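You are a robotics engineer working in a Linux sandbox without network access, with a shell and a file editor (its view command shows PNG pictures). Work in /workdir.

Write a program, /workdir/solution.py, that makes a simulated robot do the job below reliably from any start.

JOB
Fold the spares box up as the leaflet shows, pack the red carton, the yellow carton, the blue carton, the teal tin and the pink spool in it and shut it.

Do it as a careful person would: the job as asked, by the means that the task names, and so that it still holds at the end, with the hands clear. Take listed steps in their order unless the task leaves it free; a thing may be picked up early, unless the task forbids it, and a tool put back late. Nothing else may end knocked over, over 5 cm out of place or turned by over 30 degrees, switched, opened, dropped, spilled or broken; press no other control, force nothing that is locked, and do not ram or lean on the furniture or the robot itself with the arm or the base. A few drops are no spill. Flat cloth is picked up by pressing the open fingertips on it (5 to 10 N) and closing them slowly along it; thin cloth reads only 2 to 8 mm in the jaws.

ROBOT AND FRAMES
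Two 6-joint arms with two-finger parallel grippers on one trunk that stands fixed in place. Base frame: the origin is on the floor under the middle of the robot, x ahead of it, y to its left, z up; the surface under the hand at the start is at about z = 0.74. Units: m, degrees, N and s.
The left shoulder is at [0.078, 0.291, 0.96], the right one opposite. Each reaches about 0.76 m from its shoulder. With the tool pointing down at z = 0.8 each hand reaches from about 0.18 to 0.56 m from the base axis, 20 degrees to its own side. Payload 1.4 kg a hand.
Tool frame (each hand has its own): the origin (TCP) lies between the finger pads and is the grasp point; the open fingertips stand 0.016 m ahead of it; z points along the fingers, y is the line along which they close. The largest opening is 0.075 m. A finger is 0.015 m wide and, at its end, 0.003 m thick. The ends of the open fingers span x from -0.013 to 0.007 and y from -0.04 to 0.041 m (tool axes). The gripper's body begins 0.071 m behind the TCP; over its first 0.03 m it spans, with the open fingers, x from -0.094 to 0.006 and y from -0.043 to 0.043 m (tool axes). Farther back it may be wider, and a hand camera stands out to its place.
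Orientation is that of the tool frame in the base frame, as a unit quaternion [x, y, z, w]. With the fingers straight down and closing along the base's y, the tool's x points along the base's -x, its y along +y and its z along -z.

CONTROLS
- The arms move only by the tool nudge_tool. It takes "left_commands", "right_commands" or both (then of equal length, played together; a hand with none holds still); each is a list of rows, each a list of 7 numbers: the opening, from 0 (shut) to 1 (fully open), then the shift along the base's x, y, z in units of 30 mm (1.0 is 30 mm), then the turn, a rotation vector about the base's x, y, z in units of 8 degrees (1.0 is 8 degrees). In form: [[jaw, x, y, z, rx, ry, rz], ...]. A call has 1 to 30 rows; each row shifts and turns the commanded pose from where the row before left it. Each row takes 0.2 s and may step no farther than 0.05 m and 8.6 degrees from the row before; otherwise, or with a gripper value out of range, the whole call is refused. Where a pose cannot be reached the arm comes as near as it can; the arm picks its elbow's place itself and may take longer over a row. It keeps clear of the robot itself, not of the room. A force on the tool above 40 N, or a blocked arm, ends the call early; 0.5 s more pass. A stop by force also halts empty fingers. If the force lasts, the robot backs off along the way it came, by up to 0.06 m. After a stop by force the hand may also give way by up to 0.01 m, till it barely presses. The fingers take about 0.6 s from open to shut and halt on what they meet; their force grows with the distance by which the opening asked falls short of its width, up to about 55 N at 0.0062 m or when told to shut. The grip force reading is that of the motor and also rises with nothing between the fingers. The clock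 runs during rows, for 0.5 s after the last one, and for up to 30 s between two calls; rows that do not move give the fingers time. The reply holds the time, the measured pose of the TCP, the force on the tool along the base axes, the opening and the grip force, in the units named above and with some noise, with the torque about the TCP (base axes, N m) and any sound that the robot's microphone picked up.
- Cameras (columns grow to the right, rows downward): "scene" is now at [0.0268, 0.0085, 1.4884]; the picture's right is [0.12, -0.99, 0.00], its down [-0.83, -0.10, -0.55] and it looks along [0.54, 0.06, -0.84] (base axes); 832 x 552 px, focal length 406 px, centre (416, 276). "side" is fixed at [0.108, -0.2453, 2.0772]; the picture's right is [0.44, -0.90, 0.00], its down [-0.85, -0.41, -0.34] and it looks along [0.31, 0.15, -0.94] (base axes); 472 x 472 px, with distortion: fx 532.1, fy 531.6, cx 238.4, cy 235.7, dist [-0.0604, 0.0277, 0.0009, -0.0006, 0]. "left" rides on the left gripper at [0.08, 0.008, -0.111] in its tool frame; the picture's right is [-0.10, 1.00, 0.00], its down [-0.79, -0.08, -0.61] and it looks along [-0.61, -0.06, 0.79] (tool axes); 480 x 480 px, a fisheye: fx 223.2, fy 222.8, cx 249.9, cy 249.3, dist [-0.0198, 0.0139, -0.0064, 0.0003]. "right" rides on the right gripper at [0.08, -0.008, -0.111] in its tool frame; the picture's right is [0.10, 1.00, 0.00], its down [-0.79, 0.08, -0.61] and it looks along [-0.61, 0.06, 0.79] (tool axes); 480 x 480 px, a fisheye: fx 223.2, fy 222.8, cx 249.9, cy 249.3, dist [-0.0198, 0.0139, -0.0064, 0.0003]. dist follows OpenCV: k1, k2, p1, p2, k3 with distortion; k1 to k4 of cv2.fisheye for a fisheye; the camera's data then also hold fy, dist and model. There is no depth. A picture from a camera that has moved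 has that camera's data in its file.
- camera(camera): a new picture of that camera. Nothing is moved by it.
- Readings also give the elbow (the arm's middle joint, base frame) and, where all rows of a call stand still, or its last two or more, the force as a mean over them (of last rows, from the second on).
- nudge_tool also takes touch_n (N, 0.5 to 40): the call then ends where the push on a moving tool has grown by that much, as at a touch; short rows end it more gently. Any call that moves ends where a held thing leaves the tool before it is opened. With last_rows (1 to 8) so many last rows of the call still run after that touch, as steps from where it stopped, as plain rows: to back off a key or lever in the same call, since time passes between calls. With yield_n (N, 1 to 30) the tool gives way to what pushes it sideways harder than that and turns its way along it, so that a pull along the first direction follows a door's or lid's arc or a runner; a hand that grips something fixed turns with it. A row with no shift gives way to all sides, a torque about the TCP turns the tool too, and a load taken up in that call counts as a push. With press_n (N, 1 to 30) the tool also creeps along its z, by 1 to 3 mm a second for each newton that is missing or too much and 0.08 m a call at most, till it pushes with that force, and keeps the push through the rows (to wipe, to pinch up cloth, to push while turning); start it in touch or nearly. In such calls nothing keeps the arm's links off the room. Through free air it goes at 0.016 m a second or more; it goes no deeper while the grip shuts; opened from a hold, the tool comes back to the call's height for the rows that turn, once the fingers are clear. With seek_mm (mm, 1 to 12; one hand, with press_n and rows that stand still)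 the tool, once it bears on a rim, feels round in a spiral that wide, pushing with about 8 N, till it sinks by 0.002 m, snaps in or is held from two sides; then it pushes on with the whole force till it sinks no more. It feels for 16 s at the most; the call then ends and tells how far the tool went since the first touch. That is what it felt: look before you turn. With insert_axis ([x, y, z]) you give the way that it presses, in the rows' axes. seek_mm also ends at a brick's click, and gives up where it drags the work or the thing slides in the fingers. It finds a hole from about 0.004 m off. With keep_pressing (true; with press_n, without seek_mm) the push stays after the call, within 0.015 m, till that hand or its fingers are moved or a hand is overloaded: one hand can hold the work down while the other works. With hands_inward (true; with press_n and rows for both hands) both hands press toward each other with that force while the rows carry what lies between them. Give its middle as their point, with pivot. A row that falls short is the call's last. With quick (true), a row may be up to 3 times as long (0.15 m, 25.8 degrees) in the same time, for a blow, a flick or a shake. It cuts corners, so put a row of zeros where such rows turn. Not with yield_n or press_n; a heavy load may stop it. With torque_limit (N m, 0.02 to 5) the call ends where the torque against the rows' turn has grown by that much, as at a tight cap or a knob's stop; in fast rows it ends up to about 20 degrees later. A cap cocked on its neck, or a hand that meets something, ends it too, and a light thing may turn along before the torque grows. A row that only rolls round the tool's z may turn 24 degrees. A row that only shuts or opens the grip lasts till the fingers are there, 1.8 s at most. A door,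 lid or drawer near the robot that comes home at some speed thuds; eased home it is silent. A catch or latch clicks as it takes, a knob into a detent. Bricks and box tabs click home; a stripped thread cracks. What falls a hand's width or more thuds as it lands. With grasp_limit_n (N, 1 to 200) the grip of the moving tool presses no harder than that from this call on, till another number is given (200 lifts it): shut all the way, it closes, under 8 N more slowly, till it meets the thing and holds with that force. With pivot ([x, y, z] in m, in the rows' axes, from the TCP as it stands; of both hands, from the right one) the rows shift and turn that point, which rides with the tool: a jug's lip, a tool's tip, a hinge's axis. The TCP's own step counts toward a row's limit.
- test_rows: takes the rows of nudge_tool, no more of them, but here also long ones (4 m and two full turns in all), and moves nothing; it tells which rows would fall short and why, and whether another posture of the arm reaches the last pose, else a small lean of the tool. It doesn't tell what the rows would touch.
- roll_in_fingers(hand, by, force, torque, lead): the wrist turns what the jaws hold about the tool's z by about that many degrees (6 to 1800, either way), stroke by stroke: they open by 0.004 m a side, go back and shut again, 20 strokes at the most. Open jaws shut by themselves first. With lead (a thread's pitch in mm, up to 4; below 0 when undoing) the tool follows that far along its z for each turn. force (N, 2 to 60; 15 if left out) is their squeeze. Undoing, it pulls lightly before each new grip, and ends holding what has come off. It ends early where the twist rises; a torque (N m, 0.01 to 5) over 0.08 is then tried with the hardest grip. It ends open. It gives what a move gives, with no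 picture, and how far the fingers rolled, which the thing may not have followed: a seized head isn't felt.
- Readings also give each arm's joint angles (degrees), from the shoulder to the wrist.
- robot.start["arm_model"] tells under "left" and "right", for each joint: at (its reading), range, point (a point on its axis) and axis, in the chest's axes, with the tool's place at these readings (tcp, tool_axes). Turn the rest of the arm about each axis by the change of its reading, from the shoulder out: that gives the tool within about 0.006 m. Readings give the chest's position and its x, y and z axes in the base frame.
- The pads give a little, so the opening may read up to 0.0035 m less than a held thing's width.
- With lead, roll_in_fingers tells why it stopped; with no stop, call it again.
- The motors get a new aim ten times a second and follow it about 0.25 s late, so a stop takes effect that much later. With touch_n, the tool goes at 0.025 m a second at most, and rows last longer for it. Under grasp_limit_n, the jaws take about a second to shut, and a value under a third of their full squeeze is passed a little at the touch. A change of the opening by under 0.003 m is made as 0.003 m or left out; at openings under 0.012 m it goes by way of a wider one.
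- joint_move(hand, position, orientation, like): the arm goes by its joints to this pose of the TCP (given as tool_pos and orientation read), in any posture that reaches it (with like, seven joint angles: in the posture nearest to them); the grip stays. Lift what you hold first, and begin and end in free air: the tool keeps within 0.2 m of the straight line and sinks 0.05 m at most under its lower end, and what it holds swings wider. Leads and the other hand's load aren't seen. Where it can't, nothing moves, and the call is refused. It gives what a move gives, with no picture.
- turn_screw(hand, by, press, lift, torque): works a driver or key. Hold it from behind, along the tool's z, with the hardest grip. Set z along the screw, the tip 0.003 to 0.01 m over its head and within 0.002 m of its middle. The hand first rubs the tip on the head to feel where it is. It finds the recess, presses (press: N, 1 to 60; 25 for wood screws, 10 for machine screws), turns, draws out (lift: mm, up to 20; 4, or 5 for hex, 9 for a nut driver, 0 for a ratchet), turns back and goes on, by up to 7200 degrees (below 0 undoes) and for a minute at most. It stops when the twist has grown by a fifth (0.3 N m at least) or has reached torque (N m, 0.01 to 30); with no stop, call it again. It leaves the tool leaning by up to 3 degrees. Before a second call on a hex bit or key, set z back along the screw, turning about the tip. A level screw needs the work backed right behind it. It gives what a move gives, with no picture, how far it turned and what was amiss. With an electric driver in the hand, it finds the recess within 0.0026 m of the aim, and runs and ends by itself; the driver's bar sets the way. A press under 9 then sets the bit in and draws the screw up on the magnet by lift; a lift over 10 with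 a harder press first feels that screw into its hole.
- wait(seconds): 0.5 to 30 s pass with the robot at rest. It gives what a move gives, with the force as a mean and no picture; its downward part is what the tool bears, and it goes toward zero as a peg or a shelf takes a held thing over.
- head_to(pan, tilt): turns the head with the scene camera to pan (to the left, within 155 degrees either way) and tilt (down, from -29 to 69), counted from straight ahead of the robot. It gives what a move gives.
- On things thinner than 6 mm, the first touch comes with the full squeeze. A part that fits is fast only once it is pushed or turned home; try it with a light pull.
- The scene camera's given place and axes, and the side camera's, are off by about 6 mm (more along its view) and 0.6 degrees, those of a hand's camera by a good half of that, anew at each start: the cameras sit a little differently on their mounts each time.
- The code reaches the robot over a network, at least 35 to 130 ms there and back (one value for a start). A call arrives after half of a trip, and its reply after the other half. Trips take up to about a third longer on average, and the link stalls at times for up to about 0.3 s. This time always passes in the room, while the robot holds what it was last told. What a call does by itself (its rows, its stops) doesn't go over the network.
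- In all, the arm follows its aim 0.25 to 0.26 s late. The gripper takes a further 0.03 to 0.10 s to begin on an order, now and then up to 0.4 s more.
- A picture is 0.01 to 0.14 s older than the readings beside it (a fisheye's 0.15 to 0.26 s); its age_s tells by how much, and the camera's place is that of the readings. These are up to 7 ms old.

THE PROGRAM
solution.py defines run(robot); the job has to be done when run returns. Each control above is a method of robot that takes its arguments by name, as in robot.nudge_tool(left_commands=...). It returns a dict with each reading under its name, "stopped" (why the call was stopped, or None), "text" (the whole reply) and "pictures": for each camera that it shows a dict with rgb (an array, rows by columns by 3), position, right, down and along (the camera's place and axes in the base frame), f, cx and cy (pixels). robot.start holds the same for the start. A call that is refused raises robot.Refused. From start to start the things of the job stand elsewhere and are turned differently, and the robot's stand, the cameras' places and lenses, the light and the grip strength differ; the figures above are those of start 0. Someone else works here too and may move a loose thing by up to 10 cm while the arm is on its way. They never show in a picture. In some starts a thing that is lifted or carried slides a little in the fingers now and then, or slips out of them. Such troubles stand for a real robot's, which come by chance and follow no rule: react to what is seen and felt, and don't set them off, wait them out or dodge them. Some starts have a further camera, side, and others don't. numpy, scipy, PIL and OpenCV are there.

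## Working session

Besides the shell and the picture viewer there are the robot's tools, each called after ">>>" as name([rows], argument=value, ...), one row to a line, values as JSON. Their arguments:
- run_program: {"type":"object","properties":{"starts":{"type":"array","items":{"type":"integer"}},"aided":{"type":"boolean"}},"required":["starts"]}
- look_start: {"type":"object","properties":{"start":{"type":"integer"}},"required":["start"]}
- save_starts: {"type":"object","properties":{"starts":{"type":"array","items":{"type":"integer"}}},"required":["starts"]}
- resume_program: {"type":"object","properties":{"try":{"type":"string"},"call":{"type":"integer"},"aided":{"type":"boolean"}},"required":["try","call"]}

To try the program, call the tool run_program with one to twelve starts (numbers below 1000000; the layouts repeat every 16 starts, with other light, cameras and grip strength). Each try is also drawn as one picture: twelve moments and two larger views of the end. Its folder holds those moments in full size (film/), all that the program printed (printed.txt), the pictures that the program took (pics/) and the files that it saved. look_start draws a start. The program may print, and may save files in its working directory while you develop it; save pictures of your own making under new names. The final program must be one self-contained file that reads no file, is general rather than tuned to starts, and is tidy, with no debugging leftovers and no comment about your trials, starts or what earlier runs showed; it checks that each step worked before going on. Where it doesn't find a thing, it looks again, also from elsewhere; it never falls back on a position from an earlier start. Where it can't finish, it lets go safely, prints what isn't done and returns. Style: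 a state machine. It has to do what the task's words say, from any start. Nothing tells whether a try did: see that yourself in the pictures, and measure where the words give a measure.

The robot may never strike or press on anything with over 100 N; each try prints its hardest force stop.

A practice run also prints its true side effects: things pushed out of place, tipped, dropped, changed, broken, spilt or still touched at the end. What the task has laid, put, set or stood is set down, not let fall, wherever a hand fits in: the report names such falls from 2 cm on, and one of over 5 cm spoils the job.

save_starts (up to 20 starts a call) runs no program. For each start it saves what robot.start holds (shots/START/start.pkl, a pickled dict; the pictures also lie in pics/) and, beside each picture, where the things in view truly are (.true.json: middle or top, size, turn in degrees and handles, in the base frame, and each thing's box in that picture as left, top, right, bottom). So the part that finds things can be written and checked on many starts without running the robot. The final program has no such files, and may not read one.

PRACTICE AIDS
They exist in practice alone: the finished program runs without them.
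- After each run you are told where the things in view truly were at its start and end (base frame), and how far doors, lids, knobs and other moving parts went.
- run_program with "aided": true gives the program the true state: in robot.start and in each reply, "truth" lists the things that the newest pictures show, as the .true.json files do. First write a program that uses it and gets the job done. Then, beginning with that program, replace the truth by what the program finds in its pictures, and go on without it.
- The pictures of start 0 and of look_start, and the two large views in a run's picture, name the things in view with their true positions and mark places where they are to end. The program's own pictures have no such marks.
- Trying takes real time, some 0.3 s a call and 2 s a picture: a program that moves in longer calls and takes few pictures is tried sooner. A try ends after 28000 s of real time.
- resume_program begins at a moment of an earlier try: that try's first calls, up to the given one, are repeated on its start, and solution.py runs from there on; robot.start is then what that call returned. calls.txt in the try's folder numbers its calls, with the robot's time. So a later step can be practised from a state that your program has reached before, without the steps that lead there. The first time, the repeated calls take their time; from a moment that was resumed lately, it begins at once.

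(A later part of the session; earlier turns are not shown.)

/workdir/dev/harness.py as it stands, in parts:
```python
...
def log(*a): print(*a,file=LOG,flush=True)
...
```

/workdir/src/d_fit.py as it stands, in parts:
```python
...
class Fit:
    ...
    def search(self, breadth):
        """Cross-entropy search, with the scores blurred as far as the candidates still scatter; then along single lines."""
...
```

```bash
cd /workdir && cat > dev/sweeps.py <<'EOF'
import sys,glob,re
for r in sys.argv[1:]:
  for d in sorted(glob.glob('/workdir/runs/%03d_*'%int(r))):
    cur=None; S={}
    for l in open(d+'/log.txt'):
        S.update(re.findall(r'(S[nf])=(-?\d+)',l))
        if l.startswith('= sweep_side'): n='S'+l.split()[2][0]; cur=[d[-10:].split('start')[1],n,re.search(r'\[.*\] at \[.*?\]',l)[0],'rest',S.get(n)]
        elif cur and 'heave+7' in l: cur+=[re.search(r'off\[.*?\]',l)[0],S.get(n)]
        elif cur and 'heave+14' in l: cur+=[re.search(r'[RL]\[.*?\] off\[.*?\]',l)[0],S.get(n)]
        elif cur and 'heave+15' in l: cur+=[S.get(n)]
        elif cur and l.startswith('#'): print(*cur,'->',S.get(n)); cur=None
EOF
python3 dev/sweeps.py 71 77
```

```text
11 Sn [right -1 3 15 -11 10 5 -70 32] at [446 -161 2] rest 9 off[-1 0 -1] 9 R[-149 13 5] off[1 -1 1] 8 30 -> 92
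11 Sf [right 1 5 4 16 20 28 -89 44] at [448 -165 2] rest 9 off[-1 0 4] 5 R[149 -15 8] off[-48 3 -1] 6 6 -> 6
11 Sf [right 1 7 12 5 -35 1 -75 21] at [400 -159 1] rest 12 off[0 1 0] 12 R[148 -13 4] off[-4 0 1] 14 36 -> 90
13 Sn [right 1 12 17 -17 15 16 -62 44] at [452 -195 -12] rest 7 off[-1 0 0] 7 R[-148 22 4] off[4 0 2] 8 28 -> 89
13 Sf [right 1 2 8 18 23 21 -75 38] at [456 -200 -12] rest 6 off[1 1 2] 6 R[150 -18 7] off[-2 8 3] 12 42 -> 86
2 Sn [right -1 0 15 -16 6 2 -70 35] at [494 -94 5] rest 6 off[-1 0 1] 6 R[-149 10 4] off[3 -1 2] 7 26 -> 92
2 Sf [right 1 6 10 16 22 24 -87 40] at [402 -155 3] rest 7 off[-1 -1 0] 7 R[150 -14 3] off[-4 2 0] 8 34 -> 87
3 Sf [right 1 -4 14 6 -8 2 -36 28] at [397 -147 -14] rest 9 off[0 0 1] 9 R[149 -24 5] off[-6 0 1] 12 33 -> 89
3 Sn [right 1 13 21 -17 6 24 -76 31] at [397 -147 -14] rest 10 off[0 1 0] 10 R[-147 23 5] off[4 -1 2] 12 30 -> 90
0 Sn [right -1 -1 16 -17 1 22 -38 35] at [517 -134 -2] rest 10 off[0 0 0] 10 R[-148 9 4] off[3 0 2] 11 33 -> 92
0 Sf [right 1 4 5 18 1 28 0 29] at [424 -176 -1] rest 6 off[1 0 -1] 6 R[150 -16 5] off[-6 1 -1] 7 32 -> 86
13 Sn [left -1 6 14 22 13 -22 -92 41] at [452 -195 -12] rest 8 off[-1 -2 1] 8 L[-149 -4 5] off[5 1 2] 8 34 -> 94
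13 Sf [right 1 1 9 15 -37 8 -57 30] at [451 -194 -12] rest 7 off[-1 1 0] 7 R[150 -19 6] off[-3 8 0] 10 39 -> 87
2 Sn [right -1 0 15 -16 6 3 -70 35] at [492 -94 5] rest 7 off[-1 0 0] 7 R[-149 10 4] off[3 -1 2] 7 29 -> 92
2 Sf [right 1 2 9 13 -39 0 -57 30] at [401 -156 2] rest 7 off[1 0 0] 7 R[150 -18 3] off[-5 1 -1] 7 30 -> 88
3 Sf [right 1 -3 14 7 -8 1 -37 28] at [398 -147 -14] rest 10 off[0 1 1] 10 R[149 -23 6] off[-6 0 1] 11 36 -> 88
3 Sn [right 1 2 18 -19 6 33 -74 28] at [397 -147 -14] rest 11 off[0 -1 0] 11 R[-148 12 5] off[4 -3 1] 11 30 -> 89
5 Sn [right -1 19 13 -11 -15 24 -62 43] at [440 -282 -6] rest 9 off[0 0 0] 9 R[-149 29 4] off[2 0 2] 9 27 -> 90
5 Sn [right -1 16 14 -5 -9 28 -58 44] at [440 -283 -6] rest 90 -> 90
5 Sf [right 1 27 5 12 17 30 -88 44] at [434 -279 -5] rest None off[1 -1 2] None R[150 7 9] off[-56 4 -1] None None -> None
5 Sf [right 1 29 5 10 3 36 -93 44] at [432 -284 -5] rest 8 off[1 0 4] 3 R[149 9 9] off[-62 4 -1] 6 6 -> 6
5 Sf [right 1 9 6 16 23 23 -86 43] at [425 -286 -4] rest 8 off[-1 2 5] 2 R[150 -11 10] off[-53 6 -1] 6 6 -> 6
5 Sf [right 1 10 14 -8 -32 -3 -76 33] at [369 -255 -4] rest 10 off[1 0 1] 10 R[149 -10 5] off[-3 2 2] 14 43 -> 88
7 Sf [right 1 2 14 4 -8 9 -51 31] at [332 -206 -13] rest 7 off[-1 1 1] 7 R[149 -18 3] off[-6 1 0] 7 32 -> 88
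7 Sn [right -1 25 6 -14 -24 28 -68 42] at [399 -356 11] rest 10 off[1 0 1] 10 R[-150 35 4] off[3 -1 1] 11 36 -> 88
```

```bash
cd /workdir && wc -l src/*
```

```text
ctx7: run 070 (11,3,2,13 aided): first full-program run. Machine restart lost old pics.
ctx7: sweep slipped off at ~100deg (arm 5.5mm/N, ff overshoot) -> closed-loop trace(). Roll-over jammed (tabs on floor) with tip z=17 -> go down past IW end, lean 7 inside. Planner: random multi-start. dev/ed.py (sub/between edit helpers), dev/fakeall.sh. Dry run 14/16 (7 far wing -> pack-first fallback idea; 14 red carton near deck; 12 blue far).
Run 071 (11,3,2,13): sides+ears OK on all 4; roll-over failed on 3 of 4; 13 got to wings (recover loop 'fell short').
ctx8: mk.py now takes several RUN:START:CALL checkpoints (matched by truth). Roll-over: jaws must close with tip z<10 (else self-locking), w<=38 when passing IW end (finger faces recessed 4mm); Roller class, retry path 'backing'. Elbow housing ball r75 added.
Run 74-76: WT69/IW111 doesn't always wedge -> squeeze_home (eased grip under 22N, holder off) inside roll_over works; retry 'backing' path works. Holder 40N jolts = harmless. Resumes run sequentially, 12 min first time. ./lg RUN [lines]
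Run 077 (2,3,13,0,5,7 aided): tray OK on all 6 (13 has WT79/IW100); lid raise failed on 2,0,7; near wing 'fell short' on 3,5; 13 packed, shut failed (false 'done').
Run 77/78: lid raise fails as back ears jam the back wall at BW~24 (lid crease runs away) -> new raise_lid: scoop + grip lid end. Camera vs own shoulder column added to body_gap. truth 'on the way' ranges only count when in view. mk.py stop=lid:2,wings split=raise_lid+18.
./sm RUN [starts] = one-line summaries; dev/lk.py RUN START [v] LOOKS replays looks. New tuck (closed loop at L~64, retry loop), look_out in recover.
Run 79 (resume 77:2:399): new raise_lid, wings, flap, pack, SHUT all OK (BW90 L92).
   102 src/a_geometry.py
   125 src/b_model.py
    45 src/c_picture.py
   203 src/d_fit.py
    98 src/d_spares.py
   191 src/e_arm.py
   145 src/f_rig.py
    98 src/g_watch.py
   179 src/h_plan.py
   260 src/i_moves.py
   309 src/j_tray.py
   207 src/k_lid.py
    95 src/l_pack.py
   192 src/m_machine.py
  2249 total
```

```bash
cd /workdir && cat src/j_tray.py
```

```text
# ---------------------------------------------------------------- folding the tray

WALL, FRONT_STRIP = 49.0, 102.5
SIDE_STANDS = {"near side": (10, 50, 35), "far side": (-20, -50, 5)}  # where along a side the right hand lifts; where the left holds
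EARS = {"far back ear": (0, 120), "near back ear": (0, 120), "far front ear": (-50, 170), "near front ear": (50, 170)}
SPRUNG, ROLLED, LOCKED = ({"front": front, "top": top, "inner": inner} for front, top, inner in ((52, 54, 62), (90, 78, 102), (90, 87, 93)))


def set_after(peak):
    """The angle to which a crease springs back from a peak."""
    return 0.62 * (min(peak, 161) - 15.5)


def pincher(panel, inset, sign, lean, along, tilt, width, press=22, pull=0, squeeze=0):
    """One fingertip presses the card inside a panel's crease; the other is a width away, toward the panel's edge."""
    axes = turn(panel.axis * tilt) @ upright(wrap(bearing(-sign * panel.outward) - 90), lean * panel.axis)
    place = panel.hinge + along * panel.axis - (inset + 2.7) * panel.outward + Z * (1.5 + 6 * abs(sin(lean)))
    return Goal(place, axes, width - squeeze, jaw(sign, width + 5.4), -Z * press - panel.outward * pull)


class Lifter:
    """A sloping finger under a panel's edge; called with an angle, it gives the goal that holds the panel there."""

    def __init__(self, name, rest, sign, along, slope, lean):
        panel = PANELS[name]
        self.out, self.rest, self.sign, self.slope = panel.outward, rest, sign, slope
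        self.crease = panel.hinge + np.abs(panel.axis) * along
        self.axes = turn(-panel.axis * slope) @ upright(wrap(bearing(sign * self.out) - 90), lean * panel.axis)

    def ray(self, angle):
        return self.out * cos(angle) + Z * sin(angle)

    def underside(self, angle, radius):
        return self.crease + radius * self.ray(angle) - CARD / 2 * self.ray(angle + 90)

    @property
    def start(self):
        return self(self.rest).slack(9 * self.out)


class SideLifter(Lifter):
    LEVER = 0.72 * WALL

    def __call__(self, angle):
        place, edge = self.underside(angle, self.LEVER), self.underside(angle, WALL)
        if angle < 90 - self.slope:
            height = min(self.LEVER, WALL * sin(angle) - min(WALL * sin(self.rest) - 1, 10))
            place = edge - self.ray(90 - self.slope) * (edge[2] - height) / cos(self.slope)
        wedge = -self.out * np.interp(angle, (30, 55), (9, 6)) + Z * np.interp(angle - self.rest, (0, 10, 38), (0, 4, 1))
        push = self.ray(angle + 90) * np.interp(angle, (135, 145, 165), (6.5, 14, 25))
        strain = np.interp(angle - self.rest, (0, 35), (np.interp(self.rest, (20, 40), (1, 0.2)), 1))
        return Goal(place, self.axes, 45, jaw(self.sign, 45), strain * (wedge + (push - wedge) * np.interp(angle, (55, 90), (0, 1))))


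class FrontLifter(Lifter):
    def __call__(self, angle):
        overlap = np.interp(angle, (50, 80), (min(10, FRONT_STRIP * sin(self.rest)), 14))
        place = self.underside(angle, FRONT_STRIP) - overlap * self.ray(max(angle, 90 - self.slope))
        wedge = -self.out * np.interp(angle, (15, 45, 80), (6, 3, 0))
        push = self.ray(angle + 90) * np.interp(angle - self.rest, (0, 15), (0, 2.4))
        return Goal(place, self.axes, 30, jaw(self.sign, 30), wedge + push)


def ear_grip(name, side, ear, flip, pitch, opening=0):
    """A grip from above on the faces of an ear, at some angles of the ear and its side."""
    panel = PANELS[name]
    out = PANELS[panel.parent].outward
    grip = face_grip(panel.hinge, turn(Z * pitch) @ -out, flip, opening)
    lever, depth = (45, 17) if grip.axes[:, 0] @ panel.outward > 0 else (34, 24)
    return grip.but(out * (149.5 - depth) + panel.outward * lever).moved(panel_frames({panel.parent: side, name: ear})[name])


class Roller:
    """Open jaws astride the front wall: the inner finger rolls the inner wall over, the outer one backs the front wall."""

    def __init__(self, angles, sign, along, slope, lean):
        self.front, self.top, self.begun = angles["front"], angles["top"], angles["top"] + angles["inner"]
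        self.sign, self.along, self.slope, self.axes = sign, along, slope, upright(90 - 90 * sign, -lean * X)

    def tipping(self, front, curl):
        """The inner finger pushes the inner wall, which is curled over by some angle."""
        top = min(90, self.top + 0.6 * (curl - self.begun))
        inner = panel_frames({"front": front, "top": top, "inner": curl - top})["inner"]
        place = apply(inner, (self.along, 175.5, 0)) if front + curl >= 90 else apply(inner, (self.along, 194, 0)) - 18.5 * Z
        width = 44 if curl < 90 else 95 - place[1]
        force = inner[:3, 2] * np.interp(curl - self.begun, (0, 10, 25), (0, 4, 10))
        force[1] = -3 if curl > 90 else min(force[1], -3 * (curl > self.begun))
        return Goal(place, turn(-X * self.slope) @ self.axes, width, jaw(-self.sign, width + np.interp(curl, (80, 100), (5.4, 0))), force)

    def backing(self, front, tilt, push, press=0):
        """The outer finger pushes the front wall itself."""
        goal = Goal((self.along, 93, 41), turn(-X * tilt) @ self.axes, 38, jaw(self.sign, 38), (0, -push, -press))
        return goal.moved(about(PANELS["front"].hinge, X * (front - 90)))

    def inside(self, height, width, press, inward=7):
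        """The inner finger is down in the tray, leaning inward."""
        return Goal((self.along, 93 - width + 42 * sin(inward), height), turn(X * inward) @ self.axes, width,
                    jaw(-self.sign, width), (0, -3, -press))

    def over(self):
        """The way by which the front wall comes upright and the inner wall level."""
        if self.begun > 60:
            way = [self.backing(front, 17, push) for front, push in np.linspace((self.front, 0), (90, 6), 6)]
            return [way[0].back(40), way[0].but(Y * 8), *way, self.backing(90, 8, 5, 4), self.backing(90, 0, 4, 7)]
        return ([self.tipping(self.front, self.begun)]
                + [self.tipping(front, self.begun + 10) for front in np.linspace(self.front, 88, 7)[3:]]
                + [self.tipping(90, max(curl, self.begun + 10)) for curl in (40, 55, 70, 85, 100)])


class Tray(Hands):
    """The leaflet's folds up to the locked front wall."""

    def pinch(self, name, length, inset, tilt):
        """Bends a flat panel up a little by a grip between its edge and the card behind its crease.

        Returns how far the hand had tilted when it last had the edge.
        """
        panel, arm, rest = PANELS[name], self.arms["right"], max(0, self.angles[name])
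        span = inset + length * cos(rest) + 1.5 * sin(rest)
        level = -atan(CARD, span) - 0.7 if rest < 12 else 0

        def make(*values):
            goals = [pincher(panel, inset, *values, level, OPEN), pincher(panel, inset, *values, tilt, 35)]
            return {"right": goals, "on table": [goals[0].place + span * panel.outward]}
        values = self.arrange(make, [(0, 9), (0, 10)], SIGNS, [name])

        def at(*state, **more):
            return pincher(panel, inset, *values, *state, **more)
        start = at(level, span + 12).slack(-5 * panel.outward)
        ready = start.but(Z * (9 + length * sin(rest)))
        self.travel("right", start)
        self.go("right", ready, speed=70, rest=2)
        self.confirm("right")
        shift = self.settle("right", ready) * (1, 1, 0) - 1.5 * Z
        self.go("right", start.but(shift), at(level, span).slack(shift), at(level, span), speed=30)
        self.go("right", at(level, span, pull=2, squeeze=8), rest=6, grasp_limit_n=12)
        held = 0
        for angle in [*range(4, tilt - 3, 7), tilt]:
            self.go("right", at(angle, arm.width - 1, pull=3, squeeze=7), grasp_limit_n=13 + angle / 70)
            if arm.grip < 2.5:
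                break
            held = angle
        self.go("right", at(0.6 * angle, OPEN, press=16), speed=50, rest=1, grasp_limit_n=FULL_GRIP)
        self.go("right", at(0.4 * angle, OPEN).slack(), at(0, OPEN).slack(Z * 70), speed=70, rest=1)
        return held

    def heave(self, hand, lifter, holder, peak):
        """Pushes a panel over to a peak angle and lets it spring back, while the other hand holds the card down."""
        start = lifter.start
        self.hold_down(other(hand), holder)
        self.travel(hand, start)
        self.go(hand, start.but(Z * 15), speed=60, rest=2)
        self.confirm(hand)
        self.go(hand, start.but(Z * 15), start.but(Z * 6))
        level = Z * (self.feel_table(hand, start.but(-Z * start.place[2])) if start.place[2] < 5 else 0)

        def at(angle, effort=1.0):
            goal = lifter(angle)
            return goal.but(level * np.interp(angle, (60, 120), (1, 0.5)), force=effort * goal.force)
        angles = np.arange(peak, lifter.rest + 4, -12)[::-1]
        self.go(hand, start.but(level), at(lifter.rest, 0), at(lifter.rest), rest=1)
        self.go(hand, *map(at, np.linspace(lifter.rest, max(lifter.rest + 4, 28), 4)), speed=35)
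        shift = self.trace(hand, map(at, angles[(angles > 32) & (angles < 138)]))
        self.go(hand, *(at(angle).but(shift) for angle in np.linspace(min(peak, 138), peak, 4)), speed=35, rest=2)
        self.go(hand, *map(at, np.linspace(peak, set_after(peak) - 15, 6), (0.8, 0.6, 0.4, 0.2, 0, 0)), speed=60)

    def start_side(self, name):
        self.expect({name: 9})
        held = self.pinch(name, WALL, 8, 25)
        self.review("right")
        return held > 15 or self.angles[name] > 5

    def sweep_side(self, name):
        rest, (along, hold_u, hold_v), peak = max(self.angles[name], 5), SIDE_STANDS[name], 166

        def both(hand, sign, aside, slope, lean, u, v, yaw, holder_lean):
            mirror = 1 if hand == "right" else -1
            lifter = SideLifter(name, rest, sign, mirror * along + aside, slope, lean)
            return hand, lifter, presser(hold_u + u, mirror * hold_v + aside + v, mirror * yaw, holder_lean, 4 * lifter.out - 22 * Z)

        def make(*values):
            hand, lifter, holder = both(*values)
            return {hand: [lifter.start, lifter(rest), lifter(90), lifter(peak), lifter(80).slack(Z * 45)], other(hand): [holder],
                    "on table": [lifter.start.place]}
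        hand, lifter, holder = both(*self.arrange(
            make, [(0, 25), (12, 6), (0, 15), (0, 25), (0, 25), (-50, 40), (15, 20)], product(HANDS, (1, -1)), [name]))
        self.expect({name: 91, **dict.fromkeys(family([name]) - {name}, -41)},
                    *({name: angle, **dict.fromkeys(family([name]) - {name}, 0)} for angle in (30, 50, 70)))
        self.heave(hand, lifter, holder, peak)
        self.review(hand)

    def fold_ear(self, name):
        side, rest, (u, v) = PANELS[name].parent, self.angles[name], EARS[name]

        def grips(flip, pitch, angles, opening=0):
            return [ear_grip(name, np.interp(angle - rest, (0, 40), (self.angles[side], 89)), angle, flip, pitch, opening)
                    for angle in angles]

        def make(flip, whole, part, pitch, *hold):
            goals = grips(flip, pitch, np.linspace(rest, 163 if whole else part, 5), 20)
            return {"right": goals + [goal.but(Z * 36) for goal in goals[:3:2]], "left": [presser(*hold, -16 * Z)],
                    "toll": 0 if whole else 2.5}
        flip, whole, part, pitch, *hold = self.arrange(
            make, [(70, 10), (0, 12), (u, 25), (v, 12), (-45, 40), (15, 20)], product((1, -1), {True, rest > 12}), [side])
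        peak = 163 if whole else part
        self.hold_down("left", presser(*hold, -16 * Z))
        start, end = grips(flip, pitch, (rest, set_after(peak - 5)), 36)
        self.fly("right", start.back(38))
        self.confirm("right")
        self.expect({name: set_after(peak - 8), side: self.angles[side]})
        self.go("right", start.back(38), start, speed=70)
        self.close_on_card("right", start)
        self.go("right", *grips(flip, pitch, np.linspace(rest, peak, 12)), speed=90, rest=2)
        self.go("right", *grips(flip, pitch, np.linspace(peak, set_after(peak - 5), 6)), speed=90)
        self.leave_card("right")
        self.review("right")

    def front_slope(self):
        """The angle at which the end of the front wall's strip stands from its foot."""
        _, out, up = apply(panel_frames(self.angles)["inner"], (0, 194, 1.5)) - PANELS["front"].hinge
        return atan(up, out)

    def start_front(self):
        self.expect({"inner": 12})
        held = self.pinch("inner", 46.5, 5, 40)
        self.review("right")
        return held > 20 or self.angles["inner"] > 7

    def lift_front(self):
        rest, peak = max(self.front_slope(), 4), 98

        def both(sign, along, slope, lean, *hold):
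            return FrontLifter("front", rest, sign, along, slope, lean), presser(*hold, 4 * Y - 20 * Z)

        def make(*values):
            lifter, holder = both(*values)
            return {"left": [lifter.start, lifter(rest), lifter(50), lifter(peak)], "right": [holder]}
        values = self.arrange(make, [(0, 12), (18, 6), (0, 8), (0, 25), (-30, 25), (45, 40), (20, 20)], SIGNS, ["front"])
        self.expect({"front": set_after(peak - 15), "inner": self.angles["inner"]})
        self.heave("left", *both(*values), peak)
        self.go("left", self.here("left").but(Y * 15), speed=60)
        self.review("left")

    def roll_over(self):
        """Rolls the inner wall over the ears. The jaws close at its very foot, as higher up they would wedge it on the floor."""
        def both(sign, along, slope, lean, *hold):
            return Roller(self.angles, sign, along, slope, lean), presser(*hold, 3 * Y - 17 * Z)

        def make(*values):
            roller, holder = both(*values)
            over = roller.over()
            return {"left": [over[0].but((0, 12, 30)), *over[::3], roller.inside(5, 34, 8), roller.inside(6, 14, 2)], "right": [holder]}
        roller, holder = both(*self.arrange(
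            make, [(0, 12), (0, 4), (0, 15), (0, 25), (-50, 25), (45, 40), (20, 20)], SIGNS, ["front"]))
        over, inside = roller.over(), roller.inside
        self.hold_down("right", holder)
        self.travel("left", over[0].slack(Y * 12))
        self.confirm("left")
        self.expect(ROLLED, SPRUNG, {**SPRUNG, "inner": 25}, {**SPRUNG, "top": 20, "inner": 20})
        self.go("left", over[0].slack(Y * 12), *over[:5], speed=50)
        self.go("left", *over[5:], speed=30)
        self.go("left", inside(30, 37, 7, 0), inside(14, 34, 6, 0), speed=35)
        for height, width in ((7, 35), (4, 37), (2, 39)):
            self.sink("left", inside(height, width, 6))
            self.go("left", inside(height + 1, 26, 3), inside(height + 1, 13, 2), speed=25, rest=2)
            if self.arms["left"].width < 16:
                break
        shut = inside(8, 10, 3).but(opening=12, anchor=jaw(-roller.sign, 10), force=-3 * Z)
        self.go_both(shut, holder.slack(Z * 12), speed=60)
        self.squeeze_home("left", shut)

    def squeeze_home(self, hand, grip):
        """Squeezes the foot of the inner wall home, then eases the grip under a push, so that the tabs sink into their slots."""
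        self.go(hand, grip.but(opening=0, force=-8 * Z), speed=30, rest=5)
        self.go(hand, grip.but(opening=0, force=-22 * Z), speed=30, rest=2)
        for squeeze in (20, 13, 8):
            if self.rig.clicks < 2:
                self.go(hand, grip.but(-4 * Z, opening=0, force=-22 * Z), rest=4, grasp_limit_n=squeeze)
        self.go(hand, grip.slack(opening=30), rest=2)
        self.review(hand)

    def seat_tabs(self):
        def grip(yaw, lean, slope, v, z, opening):
            return Goal((0, v, z), turn(X * slope) @ upright(yaw, -lean * X), opening)

        def make(hand, *posture):
            return {hand: [grip(*posture, 0, 78, 12, 60), grip(*posture, 7, 91, 8, 0).but(force=-22 * Z)]}
        hand, *posture = self.arrange(make, [(8, 8)], product(HANDS, (0, 180)), ["front", "near front ear", "far front ear"])
        self.travel(hand, grip(*posture, 0, 78, 60, 60))
        self.confirm(hand)
        self.expect(ROLLED, SPRUNG)
        self.go(hand, grip(*posture, 0, 78, 60, 60), grip(*posture, 3, 78, 12, 60), speed=50, rest=1)
        self.go(hand, grip(*posture, 7, 90, 12, 12), speed=30)
        self.squeeze_home(hand, grip(*posture, 7, 91, 12, 0))

    def press_tabs(self):
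        def tip(yaw, lean):
            return Goal((0, 87, 53), upright(yaw, -lean * X))
        hand, *posture = self.arrange(lambda hand, *posture: {hand: [tip(*posture).but(force=-20 * Z)]},
                                      [(8, 8)], product(HANDS, (90, -90)), ["front"])
        self.travel(hand, tip(*posture).but(opening=30))
        self.confirm(hand)
        goal = tip(*posture).but(self.settle(hand, tip(*posture).but(Z * 12)))
        self.expect(LOCKED, SPRUNG)
        self.go(hand, goal, goal.but(force=-21 * Z), rest=3)
        self.go(hand, goal, goal.but(Z * 30, opening=60), speed=70)
        self.review(hand)
```

```bash
cd /workdir && cat src/i_moves.py
```

```text
# ---------------------------------------------------------------- moves that many steps share

SIGNS = ((1,), (-1,))
WORK_SPOT = vec(410, -160)  # where both hands reach the box best


def face_grip(point, heading, flip, opening=0):
    """A grip on a flat panel's two faces, with the fingers pointing along heading."""
    return Goal(point, np.array([np.cross(flip * Z, heading), flip * Z, heading]).T, opening)


def presser(u, v, yaw, lean, force):
    """Open fingers that press the card on the table."""
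    return Goal((u, v, CARD), upright(yaw, -lean * vec(cos(yaw), sin(yaw))), 60, force=force)


class Hands(Planner):
    """Moves of the hands, with goals in the box frame."""

    def __init__(self, robot):
        super().__init__(robot)
        self.guesses = [{}]

    def here(self, hand):
        return self.arms[hand].goal.moved(inverse(self.box))

    def off(self, hand, goal):
        """How far a hand is read to be from a goal."""
        return apply(inverse(self.box), self.arms[hand].at(goal.anchor)) - goal.place

    def go(self, hand, *goals, speed=40, rest=0, **options):
        self.rig.move({hand: [goal.moved(self.box) for goal in goals]}, speed, rest, **options)

    def go_both(self, left, right, speed, rest=0):
        self.rig.move({"left": [left.moved(self.box)], "right": [right.moved(self.box)]}, speed, rest)

    def fly(self, hand, goal):
        self.rig.move({hand: self.route(hand, goal.moved(self.box))}, 160, rest=1, free=True, grasp_limit_n=FULL_GRIP)

    def rise(self, hand):
        start = self.here(hand).slack()
        clear = self.above(hand, start)
        if clear.place[2] > start.place[2]:
            self.go(hand, start, clear, speed=90)

    def travel(self, hand, goal):
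        """Takes a hand to just over a goal, and returns that place."""
        self.rise(hand)
        self.fly(hand, self.above(hand, goal))
        return self.here(hand)

    def withdraw(self, hand):
        """Takes a hand's push away, opens it and draws it back along its fingers."""
        arm = self.arms[hand]
        eased = Goal(arm.at(), arm.tool[:3, :3], arm.goal.opening).moved(inverse(self.box))
        opened = eased.but(opening=min(arm.width + 14, OPEN))
        way = [goal for goal in map(opened.back, (12, 24, 36)) if room(arm.posture(goal.moved(self.box))) > 2]
        self.go(hand, eased, opened, rest=2)
        if way and self.leeway(hand, arm.joints[None], arm.width)[0] < 0:
            self.go(hand, *way)

    def is_parked(self, hand):
        return np.linalg.norm(self.arms[hand].at() - PARKED[hand].place) < 50

    def park(self, *hands):
        for hand in hands:
            if not self.is_parked(hand):
                self.rise(hand)
                self.fly(hand, PARKED[hand].moved(inverse(self.box)))

    def look_out(self, u, v):
        """Takes the left hand to where its camera has a view from over a place."""
        def make(yaw, lean, *place):
            return {"left": [Goal(place, stance(yaw, lean), OPEN)]}
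        goal, = make(*self.choose(make, [(-45, 40), (20, 15), (u, 30), (v, 30), (130, 10)]).values)["left"]
        self.travel("left", goal)

    def confirm(self, hand, *names):
        """A last look from near by before a hand closes in."""
        before, held = self.box, not self.is_parked(other(hand))
        self.look([self.view(hand)], [{name: self.angles[name] for name in names}], 2.5 if held else 5, held)
        if self.moved_by(before) > 20:
            raise Trouble("the box has been moved")

    def moved_by(self, before):
        return np.linalg.norm(apply(self.box - before, RIMS[0]), axis=1).max()

    def expect(self, outcome, *mishaps):
        """Notes how some creases may stand after the next move: as meant, anywhere short of that, or as after a mishap."""
        count = 2 + int(max(abs(angle - self.angles[name]) for name, angle in outcome.items()) / 22)
        self.guesses = [{name: angle + share * (self.angles[name] - angle) for name, angle in outcome.items()}
                        for share in np.linspace(0, 1, count)] + [{**outcome, **mishap} for mishap in mishaps]

    def review(self, *hands, slack=5):
        """Takes both hands away and sees what a move has done; a hand that is named has a look on its way."""
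        views = []
        for hand in hands:
            self.rise(hand)
            self.park(other(hand))
            views.append(self.view(hand))
        self.park(*HANDS)
        self.look(views, self.guesses, slack)
        self.guesses = [{}]

    def settle(self, hand, goal):
        """Brings a hand in free air right to a goal; returns the shift that this took."""
        shift = np.zeros(3)
        for _ in range(3):
            self.go(hand, goal.but(shift), speed=70, rest=1)
            miss = self.off(hand, goal)
            if np.linalg.norm(miss) < 1.5:
                break
            shift -= 0.8 * miss
        return shift

    def trace(self, hand, goals):
        """Leads a hand through goals, each time making up for what it missed the last one by; returns that shift."""
        shift = np.zeros(3)
        for goal in goals:
            self.go(hand, goal.but(shift), speed=35)
            shift = np.clip(shift - 0.6 * self.off(hand, goal), -20, 20)
        return shift

    def sink(self, hand, goal):
        """Takes a hand down to a goal, pushing the harder the more it is held back."""
        depth = 0
        for _ in range(3):
            self.go(hand, goal.but(-Z * depth), speed=35, rest=1)
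            if self.off(hand, goal)[2] < 3:
                break
            depth = min(depth + 1.5 * self.off(hand, goal)[2], 20)

    def feel_table(self, hand, goal):
        """Lowers a hand on to a goal on the table; returns how high it then reads."""
        for depth in (3, 7, 11):
            self.go(hand, goal.slack(-Z * depth), speed=30, rest=1)
            if self.off(hand, goal)[2] + depth > 2.8:
                break
        return self.off(hand, goal)[2]

    def hold_down(self, hand, goal):
        self.travel(hand, goal)
        self.confirm(hand)
        self.go(hand, goal.slack(Z * 8), speed=80)
        self.go(hand, goal.slack(-Z * 1.5), goal, speed=30)

    def wall_grip(self, wall, flip, along, lean):
        panel = PANELS[wall]
        point = panel.hinge + 20 * panel.outward + along * np.abs(panel.axis) + Z * 3.5 * (wall == "front")
        grip = face_grip(point, -panel.outward, flip, 40)
        return grip.but(axes=grip.axes @ turn(-Y * lean)).moved(panel_frames({wall: 90})[wall])

    def take_wall(self, hand, grip):
        over = self.travel(hand, grip)
        self.confirm(hand)
        self.go(hand, over, grip, speed=60)
        self.close_on_card(hand, grip)

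    def close_on_card(self, hand, grip):
        self.go(hand, grip.but(opening=0), rest=4, grasp_limit_n=40)
        if self.arms[hand].width > 12:
            self.go(hand, grip.but(opening=0), rest=4)
        if not 0.8 < self.arms[hand].width < 12:
            raise Trouble(f"the {hand} hand hasn't closed on the card")

    def leave_card(self, hand, distance=36):
        opened = self.here(hand).slack(opening=24)
        self.go(hand, opened, rest=2, grasp_limit_n=FULL_GRIP)
        self.go(hand, opened.back(distance), speed=50, rest=1)

    def leave_wall(self, hand):
        self.go(hand, self.here(hand).slack(opening=36), rest=2, grasp_limit_n=FULL_GRIP)
        self.rise(hand)

    def walls(self):
        """The walls by which the box can be held."""
        return [wall for wall in ("near side", "far side", "front") if self.angles[wall] > 78]

    def carry(self, target):
        """Slides and turns the box by one of its walls."""
        hand, *values = self.choose(
            lambda hand, *values: {hand: [self.wall_grip(*values)]}, [(0, 32), (8, 15)],
            product(HANDS, self.walls(), (1, -1)), also_at=[target]).values
        self.take_wall(hand, self.wall_grip(*values))
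        grip = self.here(hand).but(force=-Z)
        try:
            self.rig.move({hand: [grip.moved(box) for box in slide(self.box, target, 4)]}, 60, rest=1)
        finally:
            moved = self.arms[hand].tool @ inverse(grip.tool)
            self.box = pose(turn(Z * bearing(moved[:3, 0])), (*moved[:2, 3], TABLE_Z))
        self.leave_wall(hand)
        return hand

    def drag(self, target):
        """Slides the flat blank under pressing fingers."""
        shift = apply(inverse(self.box), target[:3, 3])
        press = presser(*self.choose(lambda *values: {"right": [presser(*values, -14 * Z)]},
                                     [(0, 25), (-30, 25), (0, 60), (0, 15)], also_at=[target]).values, -14 * Z)
        self.hold_down("right", press)
        self.go("right", press.but(1.15 * shift, force=press.force + 5.6 * unit(shift)), speed=60, rest=2)
        self.box = target
        return "right"

    def arrange(self, make, values, options=((),), moving=(), tolerance=10):
        """Plans a step, and first moves the box if the hands can then do it better. Returns the plan's values."""
        options = list(options)
        plan = self.choose(make, values, options, moving)
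        for gain in (3, 6, 12):
            if plan.cost < gain:
                break
            (x, y), yaw = (self.box[:2, 3] + WORK_SPOT) / 2, bearing(self.box[:3, 0])
            better = self.choose(make, values, options, moving, [(x, 80), (y, 80), (yaw / 2, 30) if self.walls() else (yaw, 0.01)])
            if better.cost > 0.85 * plan.cost - gain or better.fault > tolerance:
                break
            self.review(self.carry(better.box) if self.walls() else self.drag(better.box), slack=14)
            if self.packed:
                self.find_spares()
            plan = self.choose(make, values, options, moving, hint=better)
        if plan.fault > tolerance:
            raise Cramped("the hands find no room for the next step")
        return plan.values

    def viewpoints(self, hand, count, seed):
        """Well spread poses from which a hand's camera sees the flat blank."""
        arm, random, found = self.arms[hand], np.random.default_rng(seed), []
        for _ in range(1500):
            v = random.uniform(-40, 190) if hand == "left" else random.uniform(-300, 110)
            place = apply(self.box, (random.uniform(-90, 80), v, random.uniform(55, 110)))
            yaw = bearing(place - arm.base) + random.uniform(-50, 50)
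            goal = Goal(place, stance(yaw, random.uniform(0, 42), random.uniform(-75, 75)), OPEN)
            joints = arm.posture(goal)
            if self.leeway(hand, joints[None], OPEN)[0] > 20:
                found.append((joints, goal.moved(inverse(self.box))))
            if len(found) == 60:
                break
        chosen = found[:1]
        while len(chosen) < min(count, len(found)):
            chosen.append(max(found, key=lambda a: min(np.linalg.norm((a[0] - b[0]) * [2, 1, 1, 1, 2, 0.7]) for b in chosen)))
        return [goal for _, goal in sorted(chosen, key=lambda a: a[0][5])]

    def calibrate(self, hand, seed):
        """Finds an arm's errors from its camera's views of the flat blank; tells whether the views agree."""
        arm, views, pictures = self.arms[hand], [], []
        for goal in self.viewpoints(hand, 12, seed):
            if self.leeway(hand, arm.posture(goal.moved(self.box))[None], OPEN)[0] < 0:
                continue
            self.rig.move({hand: self.route(hand, goal.moved(self.box))}, 160, rest=2, free=True)
            pictures.append(self.rig.picture(hand))
            camera, tip = inverse(self.box) @ arm.camera, apply(inverse(self.box), arm.at())
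            fit = Fit(pictures[-1:], lambda x: ([about(tip, x[:3], x[3:]) @ camera], {}), [3, 3, 3, 12, 12, 8],
                      passes=((55, 1.0), (25, 0.4), (6, 0), (4, 0)))
            if fit.share > 0.7 and fit.matched > 40:
                views.append((arm.joints, self.box @ fit.cameras[0]))
                if len(views) == 2:
                    arm.calibrate(views, find_fingers(pictures, arm.nominal_mount))
        misfit = arm.calibrate(views, find_fingers(pictures, arm.nominal_mount)) if views else np.inf
        self.park(hand)
        return len(views) >= 8 and misfit < 2.5
```

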